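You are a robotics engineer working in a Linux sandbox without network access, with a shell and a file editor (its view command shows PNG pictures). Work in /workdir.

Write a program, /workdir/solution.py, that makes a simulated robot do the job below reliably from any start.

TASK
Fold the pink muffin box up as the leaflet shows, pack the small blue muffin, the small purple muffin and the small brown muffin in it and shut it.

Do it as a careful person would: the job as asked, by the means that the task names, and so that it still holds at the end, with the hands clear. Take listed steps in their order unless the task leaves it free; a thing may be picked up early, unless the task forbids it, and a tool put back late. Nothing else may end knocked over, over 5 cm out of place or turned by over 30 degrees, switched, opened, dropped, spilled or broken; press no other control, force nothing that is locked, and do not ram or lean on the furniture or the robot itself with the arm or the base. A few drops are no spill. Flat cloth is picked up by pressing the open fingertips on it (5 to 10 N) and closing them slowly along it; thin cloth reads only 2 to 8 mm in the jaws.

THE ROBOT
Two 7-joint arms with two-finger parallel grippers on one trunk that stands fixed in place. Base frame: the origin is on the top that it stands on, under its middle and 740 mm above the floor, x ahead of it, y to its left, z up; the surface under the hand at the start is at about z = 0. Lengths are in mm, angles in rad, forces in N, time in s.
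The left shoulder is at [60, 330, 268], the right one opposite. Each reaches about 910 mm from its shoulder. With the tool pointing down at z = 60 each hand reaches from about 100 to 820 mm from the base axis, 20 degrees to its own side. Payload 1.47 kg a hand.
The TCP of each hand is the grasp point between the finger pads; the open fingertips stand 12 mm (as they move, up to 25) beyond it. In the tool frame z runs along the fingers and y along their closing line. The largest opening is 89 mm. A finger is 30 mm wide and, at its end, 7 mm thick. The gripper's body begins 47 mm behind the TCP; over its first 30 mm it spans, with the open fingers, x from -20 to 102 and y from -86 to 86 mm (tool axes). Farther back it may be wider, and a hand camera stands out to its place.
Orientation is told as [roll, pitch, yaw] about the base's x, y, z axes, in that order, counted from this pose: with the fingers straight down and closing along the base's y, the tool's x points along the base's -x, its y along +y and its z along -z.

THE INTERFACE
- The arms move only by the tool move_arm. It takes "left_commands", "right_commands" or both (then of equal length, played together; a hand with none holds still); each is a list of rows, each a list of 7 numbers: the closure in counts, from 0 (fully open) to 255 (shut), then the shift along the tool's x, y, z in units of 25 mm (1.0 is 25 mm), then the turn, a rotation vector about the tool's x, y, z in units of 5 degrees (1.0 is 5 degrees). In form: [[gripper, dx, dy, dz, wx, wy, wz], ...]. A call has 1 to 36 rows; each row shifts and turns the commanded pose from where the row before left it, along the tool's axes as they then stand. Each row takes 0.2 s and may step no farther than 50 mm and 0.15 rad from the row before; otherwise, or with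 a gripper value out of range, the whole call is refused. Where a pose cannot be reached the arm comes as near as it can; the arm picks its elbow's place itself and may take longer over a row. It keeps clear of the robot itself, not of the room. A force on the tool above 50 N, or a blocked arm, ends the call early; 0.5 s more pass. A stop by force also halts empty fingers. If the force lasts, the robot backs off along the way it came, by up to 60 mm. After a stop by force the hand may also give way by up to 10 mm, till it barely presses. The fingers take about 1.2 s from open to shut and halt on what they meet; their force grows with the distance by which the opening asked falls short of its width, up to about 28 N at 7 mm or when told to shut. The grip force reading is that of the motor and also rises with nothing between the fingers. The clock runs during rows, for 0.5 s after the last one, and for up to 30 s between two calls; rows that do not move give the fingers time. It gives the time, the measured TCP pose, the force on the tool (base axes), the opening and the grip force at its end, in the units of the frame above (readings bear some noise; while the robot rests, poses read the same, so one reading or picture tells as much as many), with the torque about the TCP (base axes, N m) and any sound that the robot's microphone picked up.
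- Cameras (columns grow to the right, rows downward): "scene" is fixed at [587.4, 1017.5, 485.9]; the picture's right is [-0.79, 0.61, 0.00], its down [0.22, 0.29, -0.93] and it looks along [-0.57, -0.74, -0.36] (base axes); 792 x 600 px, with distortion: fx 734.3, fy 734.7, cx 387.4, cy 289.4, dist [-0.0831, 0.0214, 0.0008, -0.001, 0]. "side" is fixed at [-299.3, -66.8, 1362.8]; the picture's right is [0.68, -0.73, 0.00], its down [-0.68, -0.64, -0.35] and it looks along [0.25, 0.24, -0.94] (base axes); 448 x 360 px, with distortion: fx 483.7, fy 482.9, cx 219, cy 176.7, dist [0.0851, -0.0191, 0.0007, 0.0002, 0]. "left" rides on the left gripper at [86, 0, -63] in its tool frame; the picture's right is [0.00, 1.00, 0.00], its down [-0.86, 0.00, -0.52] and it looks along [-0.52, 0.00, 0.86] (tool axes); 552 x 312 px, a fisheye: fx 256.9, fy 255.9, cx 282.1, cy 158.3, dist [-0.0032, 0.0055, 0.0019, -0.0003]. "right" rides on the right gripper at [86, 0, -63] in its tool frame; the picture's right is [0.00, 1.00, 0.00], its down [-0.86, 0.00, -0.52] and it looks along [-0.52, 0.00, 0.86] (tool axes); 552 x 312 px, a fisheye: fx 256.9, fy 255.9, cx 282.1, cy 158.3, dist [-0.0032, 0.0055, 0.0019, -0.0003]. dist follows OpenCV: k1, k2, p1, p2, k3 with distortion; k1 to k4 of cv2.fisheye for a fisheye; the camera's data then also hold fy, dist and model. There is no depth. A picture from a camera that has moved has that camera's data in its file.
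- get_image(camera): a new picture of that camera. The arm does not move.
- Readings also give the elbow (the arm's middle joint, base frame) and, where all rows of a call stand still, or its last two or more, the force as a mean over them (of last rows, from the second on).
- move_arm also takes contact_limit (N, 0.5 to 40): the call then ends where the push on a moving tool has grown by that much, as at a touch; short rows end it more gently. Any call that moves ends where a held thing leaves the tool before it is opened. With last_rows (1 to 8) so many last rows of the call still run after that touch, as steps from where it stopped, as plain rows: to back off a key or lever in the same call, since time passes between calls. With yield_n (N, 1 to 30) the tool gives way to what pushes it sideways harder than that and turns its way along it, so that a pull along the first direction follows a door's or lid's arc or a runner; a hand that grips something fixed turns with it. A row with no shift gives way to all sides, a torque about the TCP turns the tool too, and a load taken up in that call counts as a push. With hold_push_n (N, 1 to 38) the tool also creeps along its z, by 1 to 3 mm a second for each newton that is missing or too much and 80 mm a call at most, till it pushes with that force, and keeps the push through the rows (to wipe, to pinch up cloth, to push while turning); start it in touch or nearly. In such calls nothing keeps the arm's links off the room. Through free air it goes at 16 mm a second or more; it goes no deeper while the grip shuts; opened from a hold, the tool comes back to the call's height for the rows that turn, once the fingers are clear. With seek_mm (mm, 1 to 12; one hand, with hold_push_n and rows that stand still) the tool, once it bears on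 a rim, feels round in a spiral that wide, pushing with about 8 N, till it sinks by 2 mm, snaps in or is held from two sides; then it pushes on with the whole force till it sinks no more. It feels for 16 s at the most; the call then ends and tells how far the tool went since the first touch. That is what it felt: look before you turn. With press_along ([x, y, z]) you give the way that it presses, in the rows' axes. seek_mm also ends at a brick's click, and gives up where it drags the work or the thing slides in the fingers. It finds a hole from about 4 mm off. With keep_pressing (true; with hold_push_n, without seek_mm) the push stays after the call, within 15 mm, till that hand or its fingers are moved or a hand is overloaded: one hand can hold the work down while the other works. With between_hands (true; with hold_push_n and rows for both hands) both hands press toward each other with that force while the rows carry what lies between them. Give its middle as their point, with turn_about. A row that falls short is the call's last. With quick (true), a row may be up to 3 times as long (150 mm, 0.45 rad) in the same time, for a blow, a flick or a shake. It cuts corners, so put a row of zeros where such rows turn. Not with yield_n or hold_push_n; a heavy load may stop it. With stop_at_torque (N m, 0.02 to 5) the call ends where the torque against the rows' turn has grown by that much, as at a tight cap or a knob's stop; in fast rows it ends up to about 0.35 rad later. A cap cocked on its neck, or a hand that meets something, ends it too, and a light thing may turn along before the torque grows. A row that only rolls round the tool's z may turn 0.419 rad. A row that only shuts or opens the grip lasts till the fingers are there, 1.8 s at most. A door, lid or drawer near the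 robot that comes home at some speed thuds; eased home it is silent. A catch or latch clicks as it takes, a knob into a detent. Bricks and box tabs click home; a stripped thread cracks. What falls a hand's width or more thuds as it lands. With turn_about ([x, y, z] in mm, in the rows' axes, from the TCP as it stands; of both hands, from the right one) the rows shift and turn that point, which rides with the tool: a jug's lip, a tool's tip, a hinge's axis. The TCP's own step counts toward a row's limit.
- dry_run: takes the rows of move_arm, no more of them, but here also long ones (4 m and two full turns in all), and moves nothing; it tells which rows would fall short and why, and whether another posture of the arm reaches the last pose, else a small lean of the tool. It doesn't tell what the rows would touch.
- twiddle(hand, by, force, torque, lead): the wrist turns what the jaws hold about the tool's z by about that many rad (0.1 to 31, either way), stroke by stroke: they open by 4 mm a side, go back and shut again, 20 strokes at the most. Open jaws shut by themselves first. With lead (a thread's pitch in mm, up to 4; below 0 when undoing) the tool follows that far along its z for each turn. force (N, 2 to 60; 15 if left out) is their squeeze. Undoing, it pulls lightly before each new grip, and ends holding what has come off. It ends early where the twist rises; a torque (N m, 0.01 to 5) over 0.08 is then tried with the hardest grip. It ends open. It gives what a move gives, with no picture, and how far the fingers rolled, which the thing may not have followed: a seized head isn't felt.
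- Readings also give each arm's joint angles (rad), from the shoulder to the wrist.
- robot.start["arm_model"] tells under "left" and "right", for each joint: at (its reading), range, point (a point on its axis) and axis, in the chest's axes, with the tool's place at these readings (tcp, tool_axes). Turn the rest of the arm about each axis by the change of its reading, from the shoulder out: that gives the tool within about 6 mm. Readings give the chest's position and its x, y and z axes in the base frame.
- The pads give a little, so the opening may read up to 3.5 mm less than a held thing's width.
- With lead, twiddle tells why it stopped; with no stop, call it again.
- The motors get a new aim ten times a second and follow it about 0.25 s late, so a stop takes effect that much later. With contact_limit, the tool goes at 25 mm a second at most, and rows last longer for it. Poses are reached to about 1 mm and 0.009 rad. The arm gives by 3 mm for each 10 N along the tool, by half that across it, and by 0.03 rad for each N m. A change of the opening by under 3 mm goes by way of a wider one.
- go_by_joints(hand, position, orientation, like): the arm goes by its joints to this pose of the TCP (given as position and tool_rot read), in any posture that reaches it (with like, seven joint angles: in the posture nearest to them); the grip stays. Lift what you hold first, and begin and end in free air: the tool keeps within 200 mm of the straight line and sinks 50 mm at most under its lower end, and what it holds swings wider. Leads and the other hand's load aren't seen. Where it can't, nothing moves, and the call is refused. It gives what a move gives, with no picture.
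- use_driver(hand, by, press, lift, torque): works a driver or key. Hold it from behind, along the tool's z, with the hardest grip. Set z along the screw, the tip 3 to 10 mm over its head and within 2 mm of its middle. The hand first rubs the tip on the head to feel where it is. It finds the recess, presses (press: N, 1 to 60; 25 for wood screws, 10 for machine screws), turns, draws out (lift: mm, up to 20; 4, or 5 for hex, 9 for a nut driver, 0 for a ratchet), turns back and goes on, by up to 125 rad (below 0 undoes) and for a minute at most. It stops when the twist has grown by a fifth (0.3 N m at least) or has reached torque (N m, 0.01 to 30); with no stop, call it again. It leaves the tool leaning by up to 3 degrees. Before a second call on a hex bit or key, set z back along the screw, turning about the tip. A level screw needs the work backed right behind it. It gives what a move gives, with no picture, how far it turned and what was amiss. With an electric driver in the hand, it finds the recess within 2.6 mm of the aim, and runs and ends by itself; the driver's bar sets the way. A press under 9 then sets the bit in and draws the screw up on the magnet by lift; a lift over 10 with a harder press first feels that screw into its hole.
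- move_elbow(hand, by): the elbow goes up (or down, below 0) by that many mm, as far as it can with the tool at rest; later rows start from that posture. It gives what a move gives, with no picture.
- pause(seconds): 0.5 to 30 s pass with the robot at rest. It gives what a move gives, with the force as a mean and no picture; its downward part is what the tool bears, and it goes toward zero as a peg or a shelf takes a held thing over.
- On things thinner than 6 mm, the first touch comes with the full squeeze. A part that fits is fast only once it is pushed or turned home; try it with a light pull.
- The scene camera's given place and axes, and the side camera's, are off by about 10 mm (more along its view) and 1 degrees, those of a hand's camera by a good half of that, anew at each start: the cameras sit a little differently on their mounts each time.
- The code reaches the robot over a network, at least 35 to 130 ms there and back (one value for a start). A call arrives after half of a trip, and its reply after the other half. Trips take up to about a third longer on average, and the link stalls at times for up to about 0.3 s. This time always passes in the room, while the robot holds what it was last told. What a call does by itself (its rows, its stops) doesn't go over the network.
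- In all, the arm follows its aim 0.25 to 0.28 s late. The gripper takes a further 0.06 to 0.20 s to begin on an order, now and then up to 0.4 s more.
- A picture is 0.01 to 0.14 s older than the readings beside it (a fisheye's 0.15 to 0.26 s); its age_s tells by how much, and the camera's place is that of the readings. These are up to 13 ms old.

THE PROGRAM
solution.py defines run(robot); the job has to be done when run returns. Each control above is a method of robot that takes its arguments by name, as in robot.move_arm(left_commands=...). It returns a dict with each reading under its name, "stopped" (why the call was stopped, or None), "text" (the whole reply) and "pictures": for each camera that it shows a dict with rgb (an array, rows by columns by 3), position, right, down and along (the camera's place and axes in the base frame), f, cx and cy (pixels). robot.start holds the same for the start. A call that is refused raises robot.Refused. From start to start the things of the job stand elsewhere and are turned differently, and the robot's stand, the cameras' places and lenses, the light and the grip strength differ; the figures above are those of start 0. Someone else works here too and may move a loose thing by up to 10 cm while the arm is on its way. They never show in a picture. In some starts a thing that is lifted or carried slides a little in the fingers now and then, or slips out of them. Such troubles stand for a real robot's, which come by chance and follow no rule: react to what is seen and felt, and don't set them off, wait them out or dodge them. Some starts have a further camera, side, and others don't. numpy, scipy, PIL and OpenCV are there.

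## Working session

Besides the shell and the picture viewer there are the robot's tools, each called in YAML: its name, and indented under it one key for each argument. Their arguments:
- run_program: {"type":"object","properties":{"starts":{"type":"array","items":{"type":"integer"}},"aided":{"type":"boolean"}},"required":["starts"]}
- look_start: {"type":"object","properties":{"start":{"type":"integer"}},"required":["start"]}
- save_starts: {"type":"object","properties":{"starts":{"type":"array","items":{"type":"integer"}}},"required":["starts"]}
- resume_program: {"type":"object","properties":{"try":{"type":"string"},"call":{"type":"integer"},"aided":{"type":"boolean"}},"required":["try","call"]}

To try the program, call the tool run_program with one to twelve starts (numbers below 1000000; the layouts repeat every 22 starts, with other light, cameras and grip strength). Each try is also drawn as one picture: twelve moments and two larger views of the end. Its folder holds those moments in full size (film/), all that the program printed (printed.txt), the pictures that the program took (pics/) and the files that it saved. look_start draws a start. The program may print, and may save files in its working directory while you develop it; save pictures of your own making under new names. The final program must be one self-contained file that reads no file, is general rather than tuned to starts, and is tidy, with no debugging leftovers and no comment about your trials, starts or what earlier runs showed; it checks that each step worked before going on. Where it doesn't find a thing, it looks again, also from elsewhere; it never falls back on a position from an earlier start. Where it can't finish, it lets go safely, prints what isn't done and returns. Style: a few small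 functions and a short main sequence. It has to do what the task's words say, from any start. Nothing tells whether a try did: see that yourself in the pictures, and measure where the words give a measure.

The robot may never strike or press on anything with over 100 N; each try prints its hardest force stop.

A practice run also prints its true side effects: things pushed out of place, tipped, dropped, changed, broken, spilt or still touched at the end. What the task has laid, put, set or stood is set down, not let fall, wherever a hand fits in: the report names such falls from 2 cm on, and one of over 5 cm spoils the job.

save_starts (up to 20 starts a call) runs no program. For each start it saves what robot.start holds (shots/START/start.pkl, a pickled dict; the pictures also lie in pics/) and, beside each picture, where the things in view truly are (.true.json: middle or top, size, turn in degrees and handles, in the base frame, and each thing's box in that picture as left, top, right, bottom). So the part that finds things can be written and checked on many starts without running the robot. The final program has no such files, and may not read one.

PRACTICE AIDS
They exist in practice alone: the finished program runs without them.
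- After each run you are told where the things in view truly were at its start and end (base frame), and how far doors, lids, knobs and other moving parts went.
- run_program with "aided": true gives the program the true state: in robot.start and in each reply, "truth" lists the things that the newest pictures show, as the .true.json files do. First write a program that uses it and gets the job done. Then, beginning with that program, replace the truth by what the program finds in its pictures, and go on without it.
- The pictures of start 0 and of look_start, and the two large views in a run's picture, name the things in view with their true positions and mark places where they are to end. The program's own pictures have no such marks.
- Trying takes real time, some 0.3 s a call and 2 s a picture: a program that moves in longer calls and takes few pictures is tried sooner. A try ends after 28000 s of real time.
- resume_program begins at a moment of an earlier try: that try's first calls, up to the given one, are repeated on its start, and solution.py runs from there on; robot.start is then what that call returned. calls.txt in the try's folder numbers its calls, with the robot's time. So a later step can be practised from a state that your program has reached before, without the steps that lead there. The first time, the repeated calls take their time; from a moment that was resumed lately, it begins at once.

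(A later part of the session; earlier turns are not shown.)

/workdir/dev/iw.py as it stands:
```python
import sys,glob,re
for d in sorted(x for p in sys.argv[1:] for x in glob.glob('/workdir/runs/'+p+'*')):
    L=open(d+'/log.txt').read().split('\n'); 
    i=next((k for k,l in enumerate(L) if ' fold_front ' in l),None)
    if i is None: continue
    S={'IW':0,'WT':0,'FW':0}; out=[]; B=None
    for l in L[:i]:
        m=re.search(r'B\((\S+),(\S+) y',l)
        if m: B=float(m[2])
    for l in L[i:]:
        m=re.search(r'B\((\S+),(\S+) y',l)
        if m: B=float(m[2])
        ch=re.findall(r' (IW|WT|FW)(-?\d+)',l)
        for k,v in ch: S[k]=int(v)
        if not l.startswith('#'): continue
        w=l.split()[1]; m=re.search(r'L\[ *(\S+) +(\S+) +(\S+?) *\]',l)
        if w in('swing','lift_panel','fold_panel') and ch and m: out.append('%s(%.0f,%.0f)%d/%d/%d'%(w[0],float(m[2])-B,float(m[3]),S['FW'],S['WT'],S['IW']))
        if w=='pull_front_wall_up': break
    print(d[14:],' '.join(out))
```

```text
truly, parts that move: pink muffin box left side turns from 90 (shut) to 0 (open) degrees: -0 at the start, -0 to 160.2 on the way, 89.9 at the end; pink muffin box left back ear turns from 90 (shut) to 0 (open) degrees: 0 at the start, -75.4 to 170.1 on the way, 89.5 at the end; pink muffin box left front ear turns from 90 (shut) to 0 (open) degrees: -0 at the start, -75.4 to 170.1 on the way, 89.6 at the end; pink muffin box left lid wing turns from 90 (shut) to 0 (open) degrees: 0 at the start, 0 to 169.7 on the way, 90.3 at the end; pink muffin box back wall turns from 90 (shut) to 0 (open) degrees: -0 at the start, -2.1 to 90.5 on the way, 87.6 at the end; pink muffin box front wall turns from 90 (shut) to 0 (open) degrees: -0 at the start, -0.2 to 90.6 on the way, 89.4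 at the end; pink muffin box lid turns from 90 (shut) to 0 (open) degrees: 0 at the start, -0.8 to 94.1 on the way, 94.1 at the end; pink muffin box inner wall turns from 90 (shut) to 0 (open) degrees: 0 at the start, 0 to 154.7 on the way, 91.7 at the end
The box is folded, packed and shut.

start 69: the program ran to its end; ended at 907 s after 466 calls; force stops 0; side effects: none; picture: runs/058_start69/film.png
truly, at the start (base frame, mm): pink muffin box middle [74.0, -149.0, 2.0], turned 174.0 degrees; small blue muffin middle [98.0, 196.0, 21.0], turned 83.0 degrees; pink muffin box inside top [74.0, -151.0, 3.0], turned 174.0 degrees; small purple muffin middle [186.0, 193.0, 21.0], turned 153.0 degrees; small brown muffin middle [273.0, 174.0, 21.0], turned -137.0 degrees; box leaflet middle [336.0, -176.0, 133.0], turned -89.0 degrees; long platter middle [186.0, 189.0, 6.0], turned -97.0 degrees; pink muffin box left side middle [176.0, -159.0, 2.0], turned to -0.0 degrees (shut 90.0, open 0.0); pink muffin box left front ear middle [187.0, -53.0, 2.0], turned to -0.0 degrees (shut 90.0, open 0.0); pink muffin box left back ear middle [165.0, -266.0, 2.0], turned to 0.0 degrees (shut 90.0, open 0.0); pink muffin box front wall middle [85.0, -42.0, 2.0], turned to -0.0 degrees (shut 90.0, open 0.0); pink muffin box wall top middle [88.0, -14.0, 2.0], turned to -0.0 degrees (shut 90.0, open 0.0); pink muffin box inner wall middle [91.0, 15.0, 2.0], turned to 0.0 degrees (shut 90.0, open 0.0)
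truly, at the end (base frame, mm): pink muffin box middle [144.0, -36.0, 2.0], turned 178.0 degrees; small blue muffin middle [175.0, -14.0, 20.0], turned 154.0 degrees; pink muffin box inside top [144.0, -37.0, 3.0], turned 178.0 degrees; box leaflet middle [343.0, -178.0, 133.0], turned -89.0 degrees; pink muffin box left lid wing middle [215.0, -43.0, 31.0], turned to 92.0 degrees (shut 90.0, open 0.0); pink muffin box left side middle [220.0, -39.0, 27.0], turned to 90.3 degrees (shut 90.0, open 0.0); pink muffin box lid middle [144.0, -43.0, 51.0], turned to 93.3 degrees (shut 90.0, open 0.0); pink muffin box back wall middle [141.0, -118.0, 27.0], turned to 87.8 degrees (shut 90.0, open 0.0); pink muffin box wall top middle [147.0, 43.0, 53.0], turned to 87.5 degrees (shut 90.0, open 0.0); pink muffin box left front ear middle [194.0, 41.0, 27.0], turned to 89.6 degrees (shut 90.0, open 0.0); pink muffin box right back ear middle [93.0, -111.0, 27.0], turned to 91.3 degrees (shut 90.0, open 0.0); pink muffin box lid flap middle [147.0, 35.0, 29.0], turned to 86.5 degrees (shut 90.0, open 0.0); pink muffin box inner wall middle [147.0, 39.0, 28.0], turned to 91.7 degrees (shut 90.0, open 0.0); pink muffin box front wall middle [147.0, 46.0, 27.0], turned to 89.4 degrees (shut 90.0, open 0.0); pink muffin box right lid wing middle [72.0, -37.0, 31.0], turned to 89.5 degrees (shut 90.0, open 0.0); long platter middle [186.0, 189.0, 6.0], turned -97.0 degrees
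truly, parts that move: pink muffin box left side turns from 90 (shut) to 0 (open) degrees: -0 at the start, -0 to 159.6 on the way, 90.3 at the end; pink muffin box left front ear turns from 90 (shut) to 0 (open) degrees: -0 at the start, -73.4 to 168.9 on the way, 89.6 at the end; pink muffin box left back ear turns from 90 (shut) to 0 (open) degrees: 0 at the start, -73.4 to 170.3 on the way, 90.3 at the end; pink muffin box front wall turns from 90 (shut) to 0 (open) degrees: -0 at the start, -0.2 to 90.5 on the way, 89.4 at the end; pink muffin box wall top turns from 90 (shut) to 0 (open) degrees: -0 at the start, -0.6 to 89.9 on the way, 87.5 at the end; pink muffin box inner wall turns from 90 (shut) to 0 (open) degrees: 0 at the start, 0 to 154.8 on the way, 91.7 at the end; pink muffin box back wall turns from 90 (shut) to 0 (open) degrees: -0 at the start, -2.1 to 90.5 on the way, 87.8 at the end; pink muffin box left lid wing turns from 90 (shut) to 0 (open) degrees: 0 at the start, 0 to 172 on the way, 92 at the end
The box is folded, packed and shut.

start 70: the program ran to its end; ended at 851 s after 433 calls; force stops 0; side effects: none; picture: runs/058_start70/film.png
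truly, at the start (base frame, mm): pink muffin box middle [162.0, 118.0, 2.0], turned -168.0 degrees; small blue muffin middle [234.0, 593.0, 21.0], turned -51.0 degrees; pink muffin box inside top [162.0, 116.0, 3.0], turned -168.0 degrees; small purple muffin middle [171.0, 531.0, 21.0], turned 19.0 degrees; small brown muffin middle [98.0, 481.0, 21.0], turned 89.0 degrees; box leaflet middle [425.0, 66.0, 133.0], turned -89.0 degrees; pink muffin box left back ear middle [284.0, 35.0, 2.0], turned to 0.0 degrees (shut 90.0, open 0.0); pink muffin box left lid wing middle [297.0, -70.0, 2.0], turned to 0.0 degrees (shut 90.0, open 0.0); pink muffin box left side middle [262.0, 139.0, 2.0], turned to -0.0 degrees (shut 90.0, open 0.0); long platter middle [169.0, 534.0, 6.0], turned 129.0 degrees; folded blue t-shirt middle [292.0, 871.0, 31.0], turned -89.0 degrees; pink muffin box back wall middle [185.0, 13.0, 2.0], turned to -0.0 degrees (shut 90.0, open 0.0); folded navy t-shirt middle [295.0, 875.0, 10.0], turned -91.0 degrees; pink muffin box lid middle [207.0, -87.0, 2.0], turned to 0.0 degrees (shut 90.0, open 0.0); pink muffin box left front ear middle [239.0, 244.0, 2.0], turned to -0.0 degrees (shut 90.0, open 0.0); pink muffin box lid flap middle [227.0, -182.0, 2.0], turned to 0.0 degrees (shut 90.0, open 0.0)
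truly, at the end (base frame, mm): pink muffin box middle [238.0, 203.0, 2.0], turned 180.0 degrees; small blue muffin middle [238.0, 173.0, 20.0], turned 163.0 degrees; pink muffin box inside top [238.0, 201.0, 3.0], turned 180.0 degrees; small purple muffin middle [207.0, 226.0, 20.0], turned -42.0 degrees; box leaflet middle [435.0, 61.0, 133.0], turned -89.0 degrees; pink muffin box left back ear middle [286.0, 124.0, 27.0], turned to 89.5 degrees (shut 90.0, open 0.0); pink muffin box back wall middle [238.0, 120.0, 27.0], turned to 87.6 degrees (shut 90.0, open 0.0); pink muffin box lid middle [238.0, 196.0, 51.0], turned to 93.8 degrees (shut 90.0, open 0.0); pink muffin box right back ear middle [189.0, 124.0, 27.0], turned to 89.6 degrees (shut 90.0, open 0.0); pink muffin box left lid wing middle [309.0, 198.0, 31.0], turned to 90.9 degrees (shut 90.0, open 0.0); pink muffin box left side middle [314.0, 203.0, 27.0], turned to 89.8 degrees (shut 90.0, open 0.0); pink muffin box right lid wing middle [166.0, 199.0, 31.0], turned to 92.5 degrees (shut 90.0, open 0.0); pink muffin box right side middle [161.0, 203.0, 27.0], turned to 89.5 degrees (shut 90.0, open 0.0); pink muffin box wall top middle [238.0, 281.0, 53.0], turned to 86.7 degrees (shut 90.0, open 0.0); pink muffin box lid flap middle [238.0, 273.0, 28.0], turned to 86.0 degrees (shut 90.0, open 0.0); pink muffin box left front ear middle [285.0, 281.0, 27.0], turned to 89.6 degrees (shut 90.0, open 0.0)
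truly, parts that move: pink muffin box left back ear turns from 90 (shut) to 0 (open) degrees: 0 at the start, -75.3 to 171.2 on the way, 89.5 at the end; pink muffin box left lid wing turns from 90 (shut) to 0 (open) degrees: 0 at the start, 0 to 171.7 on the way, 90.9 at the end; pink muffin box left side turns from 90 (shut) to 0 (open) degrees: -0 at the start, -0 to 160.2 on the way, 89.8 at the end; pink muffin box back wall turns from 90 (shut) to 0 (open) degrees: -0 at the start, -2.9 to 90.6 on the way, 87.6 at the end; pink muffin box lid turns from 90 (shut) to 0 (open) degrees: 0 at the start, -0.7 to 93.8 on the way, 93.8 at the end; pink muffin box left front ear turns from 90 (shut) to 0 (open) degrees: -0 at the start, -75.3 to 170.1 on the way, 89.6 at the end; pink muffin box lid flap turns from 90 (shut) to 0 (open) degrees: 0 at the start, 0 to 130.4 on the way, 86 at the end; pink muffin box inner wall turns from 90 (shut) to 0 (open) degrees: 0 at the start, 0 to 154.8 on the way, 92.5 at the end
The box is folded, packed and shut.

start 71: the program ran to its end; ended at 967 s after 486 calls; force stops 0; side effects: none; picture: runs/058_start71/film.png
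truly, at the start (base frame, mm): pink muffin box middle [133.0, -162.0, 2.0], turned 178.0 degrees; small blue muffin middle [69.0, 122.0, 21.0], turned 96.0 degrees; pink muffin box inside top [133.0, -163.0, 3.0], turned 178.0 degrees; small purple muffin middle [156.0, 140.0, 21.0], turned 166.0 degrees; small brown muffin middle [244.0, 142.0, 21.0], turned -124.0 degrees; box leaflet middle [411.0, -202.0, 133.0], turned -92.0 degrees; pink muffin box left side middle [235.0, -164.0, 2.0], turned to -0.0 degrees (shut 90.0, open 0.0); pink muffin box left front ear middle [238.0, -57.0, 2.0], turned to -0.0 degrees (shut 90.0, open 0.0); pink muffin box left back ear middle [232.0, -271.0, 2.0], turned to 0.0 degrees (shut 90.0, open 0.0); pink muffin box front wall middle [136.0, -54.0, 2.0], turned to -0.0 degrees (shut 90.0, open 0.0); pink muffin box wall top middle [137.0, -25.0, 2.0], turned to -0.0 degrees (shut 90.0, open 0.0); pink muffin box inner wall middle [138.0, 3.0, 2.0], turned to 0.0 degrees (shut 90.0, open 0.0); folded blue t-shirt middle [292.0, 571.0, 31.0], turned -89.0 degrees; pink muffin box back wall middle [130.0, -269.0, 2.0], turned to -0.0 degrees (shut 90.0, open 0.0); pink muffin box left lid wing middle [219.0, -377.0, 2.0], turned to 0.0 degrees (shut 90.0, open 0.0); folded navy t-shirt middle [295.0, 575.0, 10.0], turned -91.0 degrees
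truly, at the end (base frame, mm): pink muffin box middle [224.0, -74.0, 2.0], turned -180.0 degrees; small blue muffin middle [253.0, -51.0, 20.0], turned 116.0 degrees; pink muffin box inside top [224.0, -76.0, 3.0], turned -180.0 degrees; small purple muffin middle [192.0, -53.0, 20.0], turned -173.0 degrees; small brown muffin middle [225.0, -104.0, 20.0], turned 168.0 degrees; box leaflet middle [425.0, -203.0, 133.0], turned -92.0 degrees; pink muffin box lid middle [224.0, -81.0, 51.0], turned to 93.4 degrees (shut 90.0, open 0.0); pink muffin box left back ear middle [272.0, -153.0, 27.0], turned to 89.5 degrees (shut 90.0, open 0.0); pink muffin box left lid wing middle [295.0, -78.0, 31.0], turned to 91.9 degrees (shut 90.0, open 0.0); pink muffin box left side middle [300.0, -74.0, 27.0], turned to 89.9 degrees (shut 90.0, open 0.0); pink muffin box back wall middle [224.0, -157.0, 27.0], turned to 87.6 degrees (shut 90.0, open 0.0); pink muffin box wall top middle [224.0, 4.0, 53.0], turned to 87.5 degrees (shut 90.0, open 0.0); pink muffin box right back ear middle [176.0, -153.0, 27.0], turned to 89.4 degrees (shut 90.0, open 0.0); pink muffin box right lid wing middle [152.0, -79.0, 31.0], turned to 90.1 degrees (shut 90.0, open 0.0); pink muffin box left front ear middle [271.0, 4.0, 27.0], turned to 89.6 degrees (shut 90.0, open 0.0); pink muffin box inner wall middle [224.0, 0.0, 28.0], turned to 91.7 degrees (shut 90.0, open 0.0)
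truly, parts that move: pink muffin box left side turns from 90 (shut) to 0 (open) degrees: -0 at the start, -0 to 160.1 on the way, 89.9 at the end; pink muffin box left front ear turns from 90 (shut) to 0 (open) degrees: -0 at the start, -74.6 to 168.7 on the way, 89.6 at the end; pink muffin box left back ear turns from 90 (shut) to 0 (open) degrees: 0 at the start, -74.6 to 170 on the way, 89.5 at the end; pink muffin box front wall turns from 90 (shut) to 0 (open) degrees: -0 at the start, -0.2 to 90.6 on the way, 89.4 at the end; pink muffin box wall top turns from 90 (shut) to 0 (open) degrees: -0 at the start, -0.4 to 90.1 on the way, 87.5 at the end; pink muffin box inner wall turns from 90 (shut) to 0 (open) degrees: 0 at the start, 0 to 154.8 on the way, 91.7 at the end; pink muffin box back wall turns from 90 (shut) to 0 (open) degrees: -0 at the start, -2.1 to 90.5 on the way, 87.6 at the end; pink muffin box left lid wing turns from 90 (shut) to 0 (open) degrees: 0 at the start, 0 to 170.6 on the way, 91.9 at the end
The box is folded, packed and shut.

start 73: the program ran to its end; ended at 930 s after 473 calls; force stops 0; side effects: none; picture: runs/058_start73/film.png
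truly, at the start (base frame, mm): pink muffin box middle [161.0, -194.0, 2.0], turned 180.0 degrees; small blue muffin middle [365.0, 224.0, 21.0], turned -65.0 degrees; pink muffin box inside top [161.0, -195.0, 3.0], turned 180.0 degrees; small purple muffin middle [289.0, 179.0, 21.0], turned 5.0 degrees; small brown muffin middle [205.0, 150.0, 21.0], turned 75.0 degrees; box leaflet middle [403.0, -168.0, 133.0], turned -93.0 degrees; long platter middle [287.0, 183.0, 6.0], turned 115.0 degrees; pink muffin box left front ear middle [263.0, -86.0, 2.0], turned to -0.0 degrees (shut 90.0, open 0.0); pink muffin box left side middle [263.0, -194.0, 2.0], turned to -0.0 degrees (shut 90.0, open 0.0); pink muffin box left back ear middle [263.0, -300.0, 2.0], turned to 0.0 degrees (shut 90.0, open 0.0); folded blue t-shirt middle [292.0, 571.0, 31.0], turned -89.0 degrees; pink muffin box front wall middle [161.0, -86.0, 2.0], turned to -0.0 degrees (shut 90.0, open 0.0); pink muffin box wall top middle [161.0, -58.0, 2.0], turned to -0.0 degrees (shut 90.0, open 0.0); folded navy t-shirt middle [295.0, 575.0, 10.0], turned -91.0 degrees; pink muffin box inner wall middle [161.0, -29.0, 2.0], turned to 0.0 degrees (shut 90.0, open 0.0)
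truly, at the end (base frame, mm): pink muffin box middle [211.0, -26.0, 2.0], turned 177.0 degrees; small blue muffin middle [212.0, -58.0, 20.0], turned -139.0 degrees; pink muffin box inside top [211.0, -28.0, 3.0], turned 177.0 degrees; small purple muffin middle [181.0, 1.0, 20.0], turned 22.0 degrees; small brown muffin middle [241.0, -5.0, 20.0], turned 92.0 degrees; box leaflet middle [418.0, -170.0, 133.0], turned -93.0 degrees; pink muffin box lid middle [211.0, -33.0, 51.0], turned to 93.2 degrees (shut 90.0, open 0.0); pink muffin box left back ear middle [255.0, -107.0, 27.0], turned to 89.4 degrees (shut 90.0, open 0.0); pink muffin box left lid wing middle [282.0, -34.0, 32.0], turned to 90.9 degrees (shut 90.0, open 0.0); pink muffin box back wall middle [207.0, -109.0, 27.0], turned to 87.6 degrees (shut 90.0, open 0.0); pink muffin box left side middle [288.0, -30.0, 27.0], turned to 89.7 degrees (shut 90.0, open 0.0); pink muffin box wall top middle [215.0, 52.0, 53.0], turned to 86.2 degrees (shut 90.0, open 0.0); pink muffin box right lid wing middle [138.0, -26.0, 32.0], turned to 88.2 degrees (shut 90.0, open 0.0); pink muffin box left front ear middle [262.0, 50.0, 27.0], turned to 89.6 degrees (shut 90.0, open 0.0); pink muffin box lid flap middle [215.0, 44.0, 30.0], turned to 86.5 degrees (shut 90.0, open 0.0); pink muffin box inner wall middle [215.0, 49.0, 28.0], turned to 92.9 degrees (shut 90.0, open 0.0)
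truly, parts that move: pink muffin box left front ear turns from 90 (shut) to 0 (open) degrees: -0 at the start, -74.4 to 171.7 on the way, 89.6 at the end; pink muffin box left side turns from 90 (shut) to 0 (open) degrees: -0 at the start, -0 to 159.9 on the way, 89.7 at the end; pink muffin box left back ear turns from 90 (shut) to 0 (open) degrees: 0 at the start, -74.3 to 169 on the way, 89.4 at the end; pink muffin box front wall turns from 90 (shut) to 0 (open) degrees: -0 at the start, -0.2 to 90.6 on the way, 89.5 at the end; pink muffin box wall top turns from 90 (shut) to 0 (open) degrees: -0 at the start, -0.7 to 89.1 on the way, 86.2 at the end; pink muffin box inner wall turns from 90 (shut) to 0 (open) degrees: 0 at the start, 0 to 154.8 on the way, 92.9 at the end; pink muffin box back wall turns from 90 (shut) to 0 (open) degrees: -0 at the start, -1.9 to 90.5 on the way, 87.6 at the end; pink muffin box right front ear turns from 90 (shut) to 0 (open) degrees: -0 at the start, -77.4 to 171.5 on the way, 89.6 at the end
Again: the inner wall did not go down
The box is folded, packed and shut.

start 74: the program ran to its end; ended at 992 s after 516 calls; force stops 0; side effects: none; picture: runs/058_start74/film.png
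truly, at the start (base frame, mm): pink muffin box middle [129.0, -174.0, 2.0], turned -179.0 degrees; small blue muffin middle [192.0, 174.0, 21.0], turned 109.0 degrees; pink muffin box inside top [129.0, -176.0, 3.0], turned -179.0 degrees; small purple muffin middle [273.0, 210.0, 21.0], turned 179.0 degrees; small brown muffin middle [359.0, 231.0, 21.0], turned -111.0 degrees; box leaflet middle [422.0, -171.0, 133.0], turned -86.0 degrees; pink muffin box left front ear middle [230.0, -65.0, 2.0], turned to -0.0 degrees (shut 90.0, open 0.0); pink muffin box left side middle [232.0, -173.0, 2.0], turned to -0.0 degrees (shut 90.0, open 0.0); folded blue t-shirt middle [292.0, 571.0, 31.0], turned -89.0 degrees; long platter middle [274.0, 206.0, 6.0], turned -71.0 degrees; folded navy t-shirt middle [295.0, 575.0, 10.0], turned -91.0 degrees; pink muffin box left back ear middle [233.0, -280.0, 2.0], turned to 0.0 degrees (shut 90.0, open 0.0); pink muffin box front wall middle [128.0, -67.0, 2.0], turned to -0.0 degrees (shut 90.0, open 0.0); pink muffin box wall top middle [127.0, -38.0, 2.0], turned to -0.0 degrees (shut 90.0, open 0.0); pink muffin box inner wall middle [127.0, -10.0, 2.0], turned to 0.0 degrees (shut 90.0, open 0.0)
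truly, at the end (base frame, mm): pink muffin box middle [388.0, 22.0, 2.0], turned -179.0 degrees; small blue muffin middle [415.0, 45.0, 20.0], turned 129.0 degrees; pink muffin box inside top [388.0, 20.0, 3.0], turned -179.0 degrees; small purple muffin middle [352.0, 44.0, 20.0], turned -165.0 degrees; small brown muffin middle [390.0, -8.0, 20.0], turned 173.0 degrees; pink muffin box lid flap middle [389.0, -59.0, 199.0], turned to 68.2 degrees (shut 90.0, open 0.0); pink muffin box left lid wing middle [461.0, -66.0, 118.0], turned to 88.5 degrees (shut 90.0, open 0.0); pink muffin box lid middle [389.0, -86.0, 117.0], turned to 45.6 degrees (shut 90.0, open 0.0); pink muffin box left side middle [465.0, 23.0, 27.0], turned to 89.8 degrees (shut 90.0, open 0.0); pink muffin box right lid wing middle [315.0, -67.0, 118.0], turned to 84.3 degrees (shut 90.0, open 0.0); pink muffin box wall top middle [387.0, 100.0, 53.0], turned to 85.8 degrees (shut 90.0, open 0.0); pink muffin box left back ear middle [437.0, -55.0, 27.0], turned to 90.6 degrees (shut 90.0, open 0.0); pink muffin box left front ear middle [434.0, 101.0, 27.0], turned to 89.6 degrees (shut 90.0, open 0.0); pink muffin box inner wall middle [387.0, 97.0, 28.0], turned to 93.3 degrees (shut 90.0, open 0.0); pink muffin box front wall middle [387.0, 104.0, 27.0], turned to 89.5 degrees (shut 90.0, open 0.0); pink muffin box back wall middle [389.0, -76.0, 21.0], turned to 49.4 degrees (shut 90.0, open 0.0)
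truly, parts that move: pink muffin box left front ear turns from 90 (shut) to 0 (open) degrees: -0 at the start, -73.2 to 170.7 on the way, 89.6 at the end; pink muffin box left side turns from 90 (shut) to 0 (open) degrees: -0 at the start, -0 to 159.6 on the way, 89.8 at the end; pink muffin box left back ear turns from 90 (shut) to 0 (open) degrees: 0 at the start, -73.2 to 169.2 on the way, 90.6 at the end; pink muffin box front wall turns from 90 (shut) to 0 (open) degrees: -0 at the start, -0.2 to 90.6 on the way, 89.5 at the end; pink muffin box wall top turns from 90 (shut) to 0 (open) degrees: -0 at the start, -0.7 to 89.4 on the way, 85.8 at the end; pink muffin box inner wall turns from 90 (shut) to 0 (open) degrees: 0 at the start, 0 to 154.8 on the way, 93.3 at the end; pink muffin box back wall turns from 90 (shut) to 0 (open) degrees: -0 at the start, -1.9 to 90.5 on the way, 49.4 at the end; pink muffin box right front ear turns from 90 (shut) to 0 (open) degrees: -0 at the start, -77.5 to 170.8 on the way, 89.6 at the end
Again: the inner wall did not go down
Again: the lid catches on the box
Again: the lid catches on the box
Again: the lid catches on the box
Stopped: these creases do not stay folded: back wall, lid, flap. Not done: shut lid, put leaflet back

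start 78: the program ran to its end; ended at 852 s after 443 calls; force stops 0; side effects: none; picture: runs/058_start78/film.png
truly, at the start (base frame, mm): pink muffin box middle [170.0, -159.0, 2.0], turned 169.0 degrees; small blue muffin middle [365.0, 186.0, 21.0], turned -72.0 degrees; pink muffin box inside top [170.0, -161.0, 3.0], turned 169.0 degrees; small purple muffin middle [284.0, 152.0, 21.0], turned -2.0 degrees; small brown muffin middle [197.0, 133.0, 21.0], turned 68.0 degrees; box leaflet middle [418.0, -223.0, 133.0], turned -100.0 degrees; pink muffin box left side middle [270.0, -179.0, 2.0], turned to -0.0 degrees (shut 90.0, open 0.0); pink muffin box left front ear middle [291.0, -74.0, 2.0], turned to -0.0 degrees (shut 90.0, open 0.0); pink muffin box left back ear middle [249.0, -284.0, 2.0], turned to 0.0 degrees (shut 90.0, open 0.0); long platter middle [282.0, 156.0, 6.0], turned 108.0 degrees; pink muffin box left lid wing middle [218.0, -386.0, 2.0], turned to 0.0 degrees (shut 90.0, open 0.0); pink muffin box front wall middle [191.0, -54.0, 2.0], turned to -0.0 degrees (shut 90.0, open 0.0); pink muffin box back wall middle [149.0, -265.0, 2.0], turned to -0.0 degrees (shut 90.0, open 0.0); pink muffin box wall top middle [197.0, -26.0, 2.0], turned to -0.0 degrees (shut 90.0, open 0.0); pink muffin box inner wall middle [202.0, 2.0, 2.0], turned to 0.0 degrees (shut 90.0, open 0.0); pink muffin box lid middle [129.0, -365.0, 2.0], turned to 0.0 degrees (shut 90.0, open 0.0)
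truly, at the end (base frame, mm): pink muffin box middle [191.0, -70.0, 2.0], turned 179.0 degrees; small blue muffin middle [193.0, -104.0, 20.0], turned -144.0 degrees; pink muffin box inside top [191.0, -72.0, 3.0], turned 179.0 degrees; small purple muffin middle [160.0, -47.0, 20.0], turned 17.0 degrees; small brown muffin middle [219.0, -48.0, 20.0], turned 87.0 degrees; box leaflet middle [424.0, -224.0, 133.0], turned -101.0 degrees; pink muffin box lid middle [191.0, -78.0, 50.0], turned to 93.9 degrees (shut 90.0, open 0.0); pink muffin box left back ear middle [238.0, -150.0, 27.0], turned to 89.5 degrees (shut 90.0, open 0.0); pink muffin box left lid wing middle [263.0, -76.0, 31.0], turned to 91.1 degrees (shut 90.0, open 0.0); pink muffin box left side middle [268.0, -72.0, 27.0], turned to 89.7 degrees (shut 90.0, open 0.0); pink muffin box back wall middle [190.0, -153.0, 27.0], turned to 87.6 degrees (shut 90.0, open 0.0); pink muffin box wall top middle [193.0, 8.0, 53.0], turned to 87.5 degrees (shut 90.0, open 0.0); pink muffin box right back ear middle [142.0, -148.0, 27.0], turned to 89.6 degrees (shut 90.0, open 0.0); pink muffin box left front ear middle [240.0, 7.0, 27.0], turned to 89.6 degrees (shut 90.0, open 0.0); pink muffin box right lid wing middle [119.0, -74.0, 31.0], turned to 88.7 degrees (shut 90.0, open 0.0); pink muffin box inner wall middle [193.0, 4.0, 28.0], turned to 91.7 degrees (shut 90.0, open 0.0)
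truly, parts that move: pink muffin box left side turns from 90 (shut) to 0 (open) degrees: -0 at the start, -0 to 159.4 on the way, 89.7 at the end; pink muffin box left front ear turns from 90 (shut) to 0 (open) degrees: -0 at the start, -72.4 to 170.5 on the way, 89.6 at the end; pink muffin box left back ear turns from 90 (shut) to 0 (open) degrees: 0 at the start, -72.3 to 168.7 on the way, 89.5 at the end; pink muffin box left lid wing turns from 90 (shut) to 0 (open) degrees: 0 at the start, 0 to 171.5 on the way, 91.1 at the end; pink muffin box front wall turns from 90 (shut) to 0 (open) degrees: -0 at the start, -0.2 to 90.5 on the way, 89.4 at the end; pink muffin box back wall turns from 90 (shut) to 0 (open) degrees: -0 at the start, -1.8 to 90.5 on the way, 87.6 at the end; pink muffin box wall top turns from 90 (shut) to 0 (open) degrees: -0 at the start, -0.6 to 90 on the way, 87.5 at the end; pink muffin box inner wall turns from 90 (shut) to 0 (open) degrees: 0 at the start, 0 to 154.8 on the way, 91.7 at the end
The box is folded, packed and shut.

start 79: the program ran to its end; ended at 865 s after 442 calls; force stops 0; side effects: none; picture: runs/058_start79/film.png
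truly, at the start (base frame, mm): pink muffin box middle [144.0, 139.0, 2.0], turned 172.0 degrees; small blue muffin middle [68.0, 481.0, 21.0], turned 110.0 degrees; pink muffin box inside top [144.0, 137.0, 3.0], turned 172.0 degrees; small purple muffin middle [148.0, 519.0, 21.0], turned -180.0 degrees; small brown muffin middle [233.0, 542.0, 21.0], turned -110.0 degrees; box leaflet middle [384.0, 42.0, 133.0], turned -89.0 degrees; pink muffin box left side middle [245.0, 124.0, 2.0], turned to -0.0 degrees (shut 90.0, open 0.0); pink muffin box left back ear middle [230.0, 19.0, 2.0], turned to 0.0 degrees (shut 90.0, open 0.0); pink muffin box left front ear middle [261.0, 231.0, 2.0], turned to -0.0 degrees (shut 90.0, open 0.0); pink muffin box left lid wing middle [204.0, -85.0, 2.0], turned to 0.0 degrees (shut 90.0, open 0.0); pink muffin box back wall middle [129.0, 33.0, 2.0], turned to -0.0 degrees (shut 90.0, open 0.0); folded blue t-shirt middle [292.0, 871.0, 31.0], turned -89.0 degrees; long platter middle [149.0, 516.0, 6.0], turned -70.0 degrees; pink muffin box front wall middle [160.0, 245.0, 2.0], turned to -0.0 degrees (shut 90.0, open 0.0); pink muffin box lid middle [114.0, -68.0, 2.0], turned to 0.0 degrees (shut 90.0, open 0.0); folded navy t-shirt middle [295.0, 875.0, 10.0], turned -91.0 degrees
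truly, at the end (base frame, mm): pink muffin box middle [190.0, 192.0, 2.0], turned 177.0 degrees; small blue muffin middle [221.0, 212.0, 20.0], turned 20.0 degrees; pink muffin box inside top [190.0, 190.0, 3.0], turned 177.0 degrees; small purple muffin middle [158.0, 217.0, 20.0], turned 118.0 degrees; box leaflet middle [391.0, 46.0, 133.0], turned -89.0 degrees; pink muffin box left back ear middle [234.0, 112.0, 27.0], turned to 89.5 degrees (shut 90.0, open 0.0); pink muffin box back wall middle [186.0, 110.0, 27.0], turned to 87.6 degrees (shut 90.0, open 0.0); pink muffin box lid middle [190.0, 185.0, 51.0], turned to 93.8 degrees (shut 90.0, open 0.0); pink muffin box left lid wing middle [261.0, 185.0, 31.0], turned to 90.7 degrees (shut 90.0, open 0.0); pink muffin box left side middle [266.0, 189.0, 27.0], turned to 89.9 degrees (shut 90.0, open 0.0); pink muffin box right back ear middle [138.0, 116.0, 27.0], turned to 89.5 degrees (shut 90.0, open 0.0); pink muffin box wall top middle [193.0, 271.0, 53.0], turned to 87.1 degrees (shut 90.0, open 0.0); pink muffin box right lid wing middle [118.0, 191.0, 31.0], turned to 91.5 degrees (shut 90.0, open 0.0); pink muffin box right side middle [113.0, 196.0, 27.0], turned to 89.6 degrees (shut 90.0, open 0.0); pink muffin box left front ear middle [241.0, 268.0, 27.0], turned to 89.6 degrees (shut 90.0, open 0.0); pink muffin box lid flap middle [193.0, 262.0, 28.0], turned to 86.0 degrees (shut 90.0, open 0.0)
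truly, parts that move: pink muffin box left side turns from 90 (shut) to 0 (open) degrees: -0 at the start, -0 to 159.7 on the way, 89.9 at the end; pink muffin box left back ear turns from 90 (shut) to 0 (open) degrees: 0 at the start, -72.9 to 169.6 on the way, 89.5 at the end; pink muffin box left front ear turns from 90 (shut) to 0 (open) degrees: -0 at the start, -72.9 to 169.2 on the way, 89.6 at the end; pink muffin box left lid wing turns from 90 (shut) to 0 (open) degrees: 0 at the start, 0 to 169.6 on the way, 90.7 at the end; pink muffin box back wall turns from 90 (shut) to 0 (open) degrees: -0 at the start, -2.6 to 90.5 on the way, 87.6 at the end; pink muffin box front wall turns from 90 (shut) to 0 (open) degrees: -0 at the start, -0.2 to 90.5 on the way, 89.4 at the end; pink muffin box lid turns from 90 (shut) to 0 (open) degrees: 0 at the start, -0.7 to 93.8 on the way, 93.8 at the end; pink muffin box inner wall turns from 90 (shut) to 0 (open) degrees: 0 at the start, 0 to 154.8 on the way, 92 at the end
The box is folded, packed and shut.

start 81: the simulator could not run this start; take another

start 82: the simulator could not run this start; take another
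```

```bash
cd /workdir; python3 dev/iw.py 058; for s in 73 74; do awk '/ pull_front_wall_up /{f=1} f{print} /fold_beside|carry/{if(f)exit}' runs/058_start$s/log.txt | cut -c1-170 | head -72; echo; done
```

```text
058_start66 s(202,16)2/7/6 s(196,28)0/14/17 s(177,45)0/7/56 f(208,35)0/0/25 f(104,11)0/15/155 f(166,46)0/0/82
058_start67 s(201,15)2/6/6 s(196,27)0/14/17 s(177,45)0/7/56 f(207,35)0/0/25 f(105,13)0/12/155 f(104,10)0/17/155 f(168,46)0/4/85
058_start68 s(202,16)2/6/6 s(196,28)0/14/18 s(177,45)0/7/56 f(208,36)0/0/25 f(105,11)0/15/155 f(168,45)0/2/82
058_start69 s(202,15)2/6/5 s(197,26)0/14/16 s(174,46)0/6/61 f(209,35)0/0/28 f(105,12)0/12/155 f(104,11)0/15/155 f(168,46)0/0/85
058_start70 s(202,15)0/7/6 s(196,27)0/14/17 s(178,45)0/7/55 f(208,36)0/0/24 f(105,12)0/13/155 f(104,10)0/17/155 f(168,45)0/4/85
058_start71 s(201,16)0/7/7 s(196,28)0/14/17 s(174,46)0/6/60 f(209,33)0/0/27 f(102,13)0/13/155 f(102,11)0/16/155 f(167,46)0/3/85
058_start73 s(202,15)0/6/6 s(195,28)0/14/17 s(174,46)0/6/61 f(206,35)0/0/28 f(105,12)0/14/155 f(166,45)0/0/82
058_start74 s(200,16)0/7/7 s(195,29)0/14/19 s(173,47)0/7/61 f(209,34)0/0/28 f(104,12)0/14/155 f(167,46)0/0/82
058_start78 s(202,16)2/7/7 s(196,27)0/14/16 s(172,47)0/6/62 f(209,34)0/0/28 f(104,12)0/14/155 f(167,45)0/0/82
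058_start79 s(202,15)2/6/6 s(196,27)0/14/18 s(177,45)0/7/55 f(208,35)0/0/24 f(104,12)0/14/155 f(166,46)0/0/82
#195 pull_front_wall_up L[334.4 3.4 27.3] w44 |
#196 pull_front_wall_up L[335.4 3.4 26.8] w3 | IW89 WT2
#197 pull_front_wall_up L[337. -45.1 80.3] w3 F[ 0 2 -1] | FW72 IW39 WT0
#198 pull_front_wall_up L[337.7 -46.3 80.4] w40 | FW33 IW74
#199 pull_front_wall_up L[337.7 -14.6 114.1] w70 | B(338,-135 y1.0)
#200 roll_inner_wall L[350.7 -16. 37.6] w77 |
#201 roll_inner_wall L[352.6 -76.8 70.3] w73 F[ 1 2 -1] | FW87
#202 roll_inner_wall L[352.2 -69.2 59.8] w48 F[1 2 1] | FW89 LFE93
#203 roll_inner_wall L[352. -67.5 37.3] w30 F[-1 2 3] | FW91 IW121 RFE92 WT4
#204 roll_inner_wall L[351.9 -61.6 33.5] w19 F[-3 -2 13] | FW90 IW127 LFE90 RFE90 RS86 WT23
#205 roll_inner_wall L[351.9 -59.3 29.2] w15 F[-5 7 20] | IW125 LS87 RS87 WT40
PRINT Again: the inner wall did not go down
#206 print pic scene | WT41
#207 let_go R[ 340.2 -193.4 6.3] w0 F[-1 -4 29] | IW123 WT51
#208 rise R[ 335. -191.5 119.3] w0 | B(338,-138 y1.0) IW121 LS88 RS88 WT58
#209 let_go L[352.5 -59.3 26.9] w29 | B(338,-134 y1.0) FW88 IW112 RFE89 WT38
#210 rise L[350.3 -59.2 122.9] w30 | B(336,-121 y1.0 t15) BW3 FW81 IW94 LFE89 LS87 LID3 RBE92 RS87 WT30
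#211 go_by_joints joints right [ -4. -31. 20. 160. 37. 51. 78.] -> [ 8. -30. 8. 161. 29. 48. 84.] | B(336,-122 y1.0 t15) FW80 IW92
#212 park_right R[ 428. -435.5 106.5] w0 | B(336,-139 y1.0) FW52 IW82 LFE88 LID0 RFE87 RS86 WT28
#213 fold L[ 422.9 -133.1 212.3] w0 | BW0
#214 go_by_joints joints left [ 63. 24. -14. 85. 6. 72. 48.] -> [51. 23. 1. 85. -1. 72. 52.] |
#215 fold pic left |
  SEE! [ 336.6 -136.8    1.8] err [0.6 2.2 0.8] q0.99 {'inner wall': '100/82', 'far wing': '8/0'}
#216 fold_front L[329.3 74.2 109.5] w0 |
#217 fold_front R[ 349.7 -201. 105. ] w0 |
#218 touch_down R[ 339.5 -195.8 9.8] w0 |
#219 touch_down R[ 338.6 -194.9 7.3] w0 row 5: TOUCH |
#220 hold_down R[ 337.6 -195.3 7.2] w0 F[ 2 3 11] |
#221 hold_down R[ 337.8 -195.3 6.5] w0 F[-3 -8 29] |
#222 fold_front L[331.1 34. 130.6] w0 |
#223 roll_inner_wall L[348. -17.5 37.8] w76 | IW84
#224 roll_inner_wall L[349.4 -76.2 68.5] w72 | B(336,-138 y1.0) FW83 IW82 LFE89 RFE94
#225 roll_inner_wall L[349. -68.8 58.8] w48 F[0 2 1] | FW84
#226 roll_inner_wall L[349.6 -67.5 35.4] w29 | FW87 IW102 RFE89 WT32
#227 roll_inner_wall L[349. -59.7 24.8] w11 F[-1 -5 2] | FW90 IW122 LFE90 LS88 RFE90 RS88 WT54
#228 roll_inner_wall L[348.7 -59. 24.3] w9 F[-5 2 11] | IW121 WT58
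#229 lock_tabs L[349. -59.3 24.7] w16 F[ 0 -2 1] | B(336,-137 y1.0) IW120 WT50
#230 lock_tabs L[348.3 -61.2 15.6] w16 F[ 1 -2 0] | IW123 WT48
#231 rise R[ 332.5 -193.5 89.9] w0 | B(337,-136 y2.0) IW122
#232 lock_tabs R[ 269.5 -207.3 124.2] w0 |
#233 lock_tabs R[ 251.6 -119.9 111.8] w0 |
#234 touch_down R[283.5 -64.5 65.9] w0 |
#235 touch_down R[283.3 -61.8 59.6] w0 F[-1 0 2] row 8: TOUCH |
#236 lock_tabs R[281.8 -63.5 57.6] w0 F[ 5 0 13] | B(336,-137 y2.0) IW117 WT54
#237 lock_tabs R[282.1 -62.3 55.7] w0 F[-4 -7 37] | B(336,-136 y2.0) FW89 IW101 WT72
#238 lock_tabs L[348.8 -56.7 15.7] w9 | FW90 IW102 LS89 RS89 WT78
#239 lock_tabs L[348.9 -58.6 15.5] w15 F[0 4 2] | B(336,-136 y2.0 t2) BW-2 IW91 WT89 heard: click, click
#240 lock_tabs R[ 342.9 -235.4 124.8] w0 | B(333,-138 y1.0) BW0 FW89 WT88
#241 lock_tabs L[348.8 -65. 15.6] w30 | B(334,-140 y1.0)
#242 lock_tabs L[358.5 -77.1 45.4] w80 |
#243 lock_tabs L[378.9 -65.8 120.6] w80 |
#244 go_by_joints joints right [ 37. -29. -19. 157. -11. 52. -64.] -> [ 37. -29. -19. 157. -11. 52. -64.] |
#245 park_right R[ 429.9 -433.9 103. ] w0 |
#246 go_by_joints joints right [ 19. -9. -35. 143. -7. 45. -55.] -> [-14. -7. -1. 143. -0. 45. -61.] |
#247 fold L[ 420.2 -139.1 214.8] w0 |
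#248 fold pic left |
  SEE [ 335.2 -139.     1.6] err [1.2 1.  0.6] q1.00 
#249 carry L[ 413.1 -135.3 108.8] w50 |

#194 pull_front_wall_up L[333.3 7.1 27.7] w44 |
#195 pull_front_wall_up L[334.4 8.3 28.1] w3 | IW88 WT2
#196 pull_front_wall_up L[336.2 -40. 81. ] w3 F[1 2 0] | FW71 IW40 WT0
#197 pull_front_wall_up L[336. -41.5 81.6] w40 | FW33 IW74 LBE90
#198 pull_front_wall_up L[335.6 -9.7 117.3] w70 |
#199 roll_inner_wall L[349.5 -14.6 36.4] w76 |
#200 roll_inner_wall L[351.2 -72.5 68.9] w72 F[-2 3 0] | B(338,-131 y2.0) FW88
#201 roll_inner_wall L[350.7 -65.5 59.5] w48 F[-2 4 2] | FW91 RFE93
#202 roll_inner_wall L[351.4 -62.9 35.7] w31 F[-1 3 3] | IW122 RFE92 WT4
#203 roll_inner_wall L[351.3 -56.8 31.8] w19 F[-2 1 13] | FW90 IW128 LFE90 RFE90 RS87 WT24
#204 roll_inner_wall L[351.6 -54.4 27.9] w15 F[-7 8 22] | IW125 LS87 WT41
PRINT Again: the inner wall did not go down
#205 print pic scene | WT42
#206 let_go R[ 339.5 -193.1 6.4] w0 F[-2 -4 30] | FW91 IW124 RS88 WT55
#207 rise R[ 333.8 -189.9 120.2] w0 | B(339,-134 y2.0) FW90 IW121 LS88 WT59
#208 let_go L[352.5 -55.6 25.7] w29 | B(339,-130 y2.0) FW88 IW112 LFE89 WT39
#209 rise L[352.6 -54.5 123.4] w29 | B(338,-119 y2.0 t15) BW3 FW77 IW90 LFE88 LID3 RFE89 WT30
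#210 go_by_joints joints right [-10. -32. 26. 160. 40. 54. 75.] -> [ 8. -30. 8. 161. 30. 48. 83.] | B(339,-135 y2.0) BW0 FW52 IW83 LFE87 LS87 LID0 WT29
#211 park_right R[ 431.2 -434.3 107. ] w0 |
#212 fold L[ 425.3 -132.4 211.1] w0 |
#213 fold pic left |
  SEE! [ 340.7 -137.8    1.7] err [ 1.7 -2.8 -0.3] q0.99 {'wall top': '10/29', 'inner wall': '100/83'}
#214 fold_front L[333.8 75.6 110.1] w0 |
#215 fold_front R[ 348.9 -203.2 108.7] w0 |
#216 touch_down R[ 342.1 -194.7 9.6] w0 |
#217 touch_down R[ 342.6 -195.7 7.3] w0 row 4: TOUCH | B(339,-136 y2.0) IW82
#218 hold_down R[ 342.7 -196.6 7. ] w0 F[ 2 3 12] |
#219 hold_down R[ 342.9 -196.5 6.5] w0 F[-3 -6 30] |
#220 fold_front L[336.3 34.7 129.3] w0 |
#221 roll_inner_wall L[352.1 -17.6 40.9] w76 | B(339,-135 y2.0)
#222 roll_inner_wall L[352.4 -76.7 67.2] w72 | FW88 LFE89 LS86 RBE91
#223 roll_inner_wall L[352.6 -68.4 58.6] w48 F[-1 2 -1] | LFE91 RFE91
#224 roll_inner_wall L[352.7 -68. 35.6] w32 F[0 4 2] | FW90 IW96 WT31
#225 roll_inner_wall L[352.5 -57.8 27.9] w13 F[-2 3 7] | IW123 LFE90 LS87 RFE90 WT48
#226 roll_inner_wall L[352.5 -56.3 26.3] w9 F[-8 11 19] | FW91 IW121 LS88 WT58
#227 lock_tabs L[352.4 -57. 27.1] w16 F[ 0 -1 1] | FW90 WT47
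#228 lock_tabs L[352.1 -59.9 12.4] w17 F[-1 6 6] | IW122
#229 rise R[ 338. -196.3 89. ] w0 | B(339,-139 y2.0) WT48
#230 lock_tabs R[ 271.9 -208.9 124.6] w0 | WT49
#231 lock_tabs R[ 254. -120.6 110. ] w0 |
#232 touch_down R[285.9 -60.9 64.7] w0 | B(340,-139 y2.0)
#233 touch_down R[289.4 -62.6 59.5] w0 F[1 1 2] row 8: TOUCH |
#234 lock_tabs R[288.1 -64. 57.9] w0 F[ 4 0 14] | B(339,-139 y2.0) IW119 WT52
#235 lock_tabs R[287.8 -62.8 55.8] w0 F[-2 -6 34] | BW-2 FW89 IW102 WT72
#236 lock_tabs L[352.2 -60.4 11.8] w12 F[-1 0 2] | B(340,-139 y2.0) BW0 FW90 IW108 WT70
#237 lock_tabs L[352.8 -60.5 10.9] w14 F[0 3 0] | B(339,-139 y2.0 t2) BW-2
#238 lock_tabs L[352.9 -59.7 10.7] w10 F[2 2 0] | B(339,-139 y2.0) BW0 IW109 WT71
#239 lock_tabs L[352.2 -61.2 10.8] w16 F[0 4 1] | B(339,-139 y1.0 t3) BW-2 IW91 LS89 RS89 WT89 heard: click, click
#240 lock_tabs R[ 346.8 -237.9 125.8] w0 | B(337,-140 y1.0) BW0 FW89 WT88
#241 lock_tabs L[352. -66.9 11.4] w30 |
#242 lock_tabs L[362.8 -77.8 40.8] w80 |
#243 lock_tabs L[384. -66.6 118.9] w80 |
#244 go_by_joints joints right [ 36. -29. -19. 156. -11. 52. -65.] -> [ 36. -29. -19. 156. -11. 52. -65.] |
#245 park_right R[ 427.4 -438.5 104.6] w0 |
#246 go_by_joints joints right [ 18. -10. -35. 143. -7. 45. -56.] -> [ -5. -8. -12. 143. -2. 45. -60.] |
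#247 fold L[ 424.7 -141.2 214.3] w0 |
#248 go_by_joints joints left [ 68. 26. -21. 82. 9. 73. 47.] -> [52. 25. 1. 82. -0. 73. 53.] |
#249 fold pic left |
  SEE [ 337.1 -140.6    1.5] err [ 0.1 -0.6  0.5] q1.00 
#250 carry L[ 418.2 -137.3 110.9] w50 |
```

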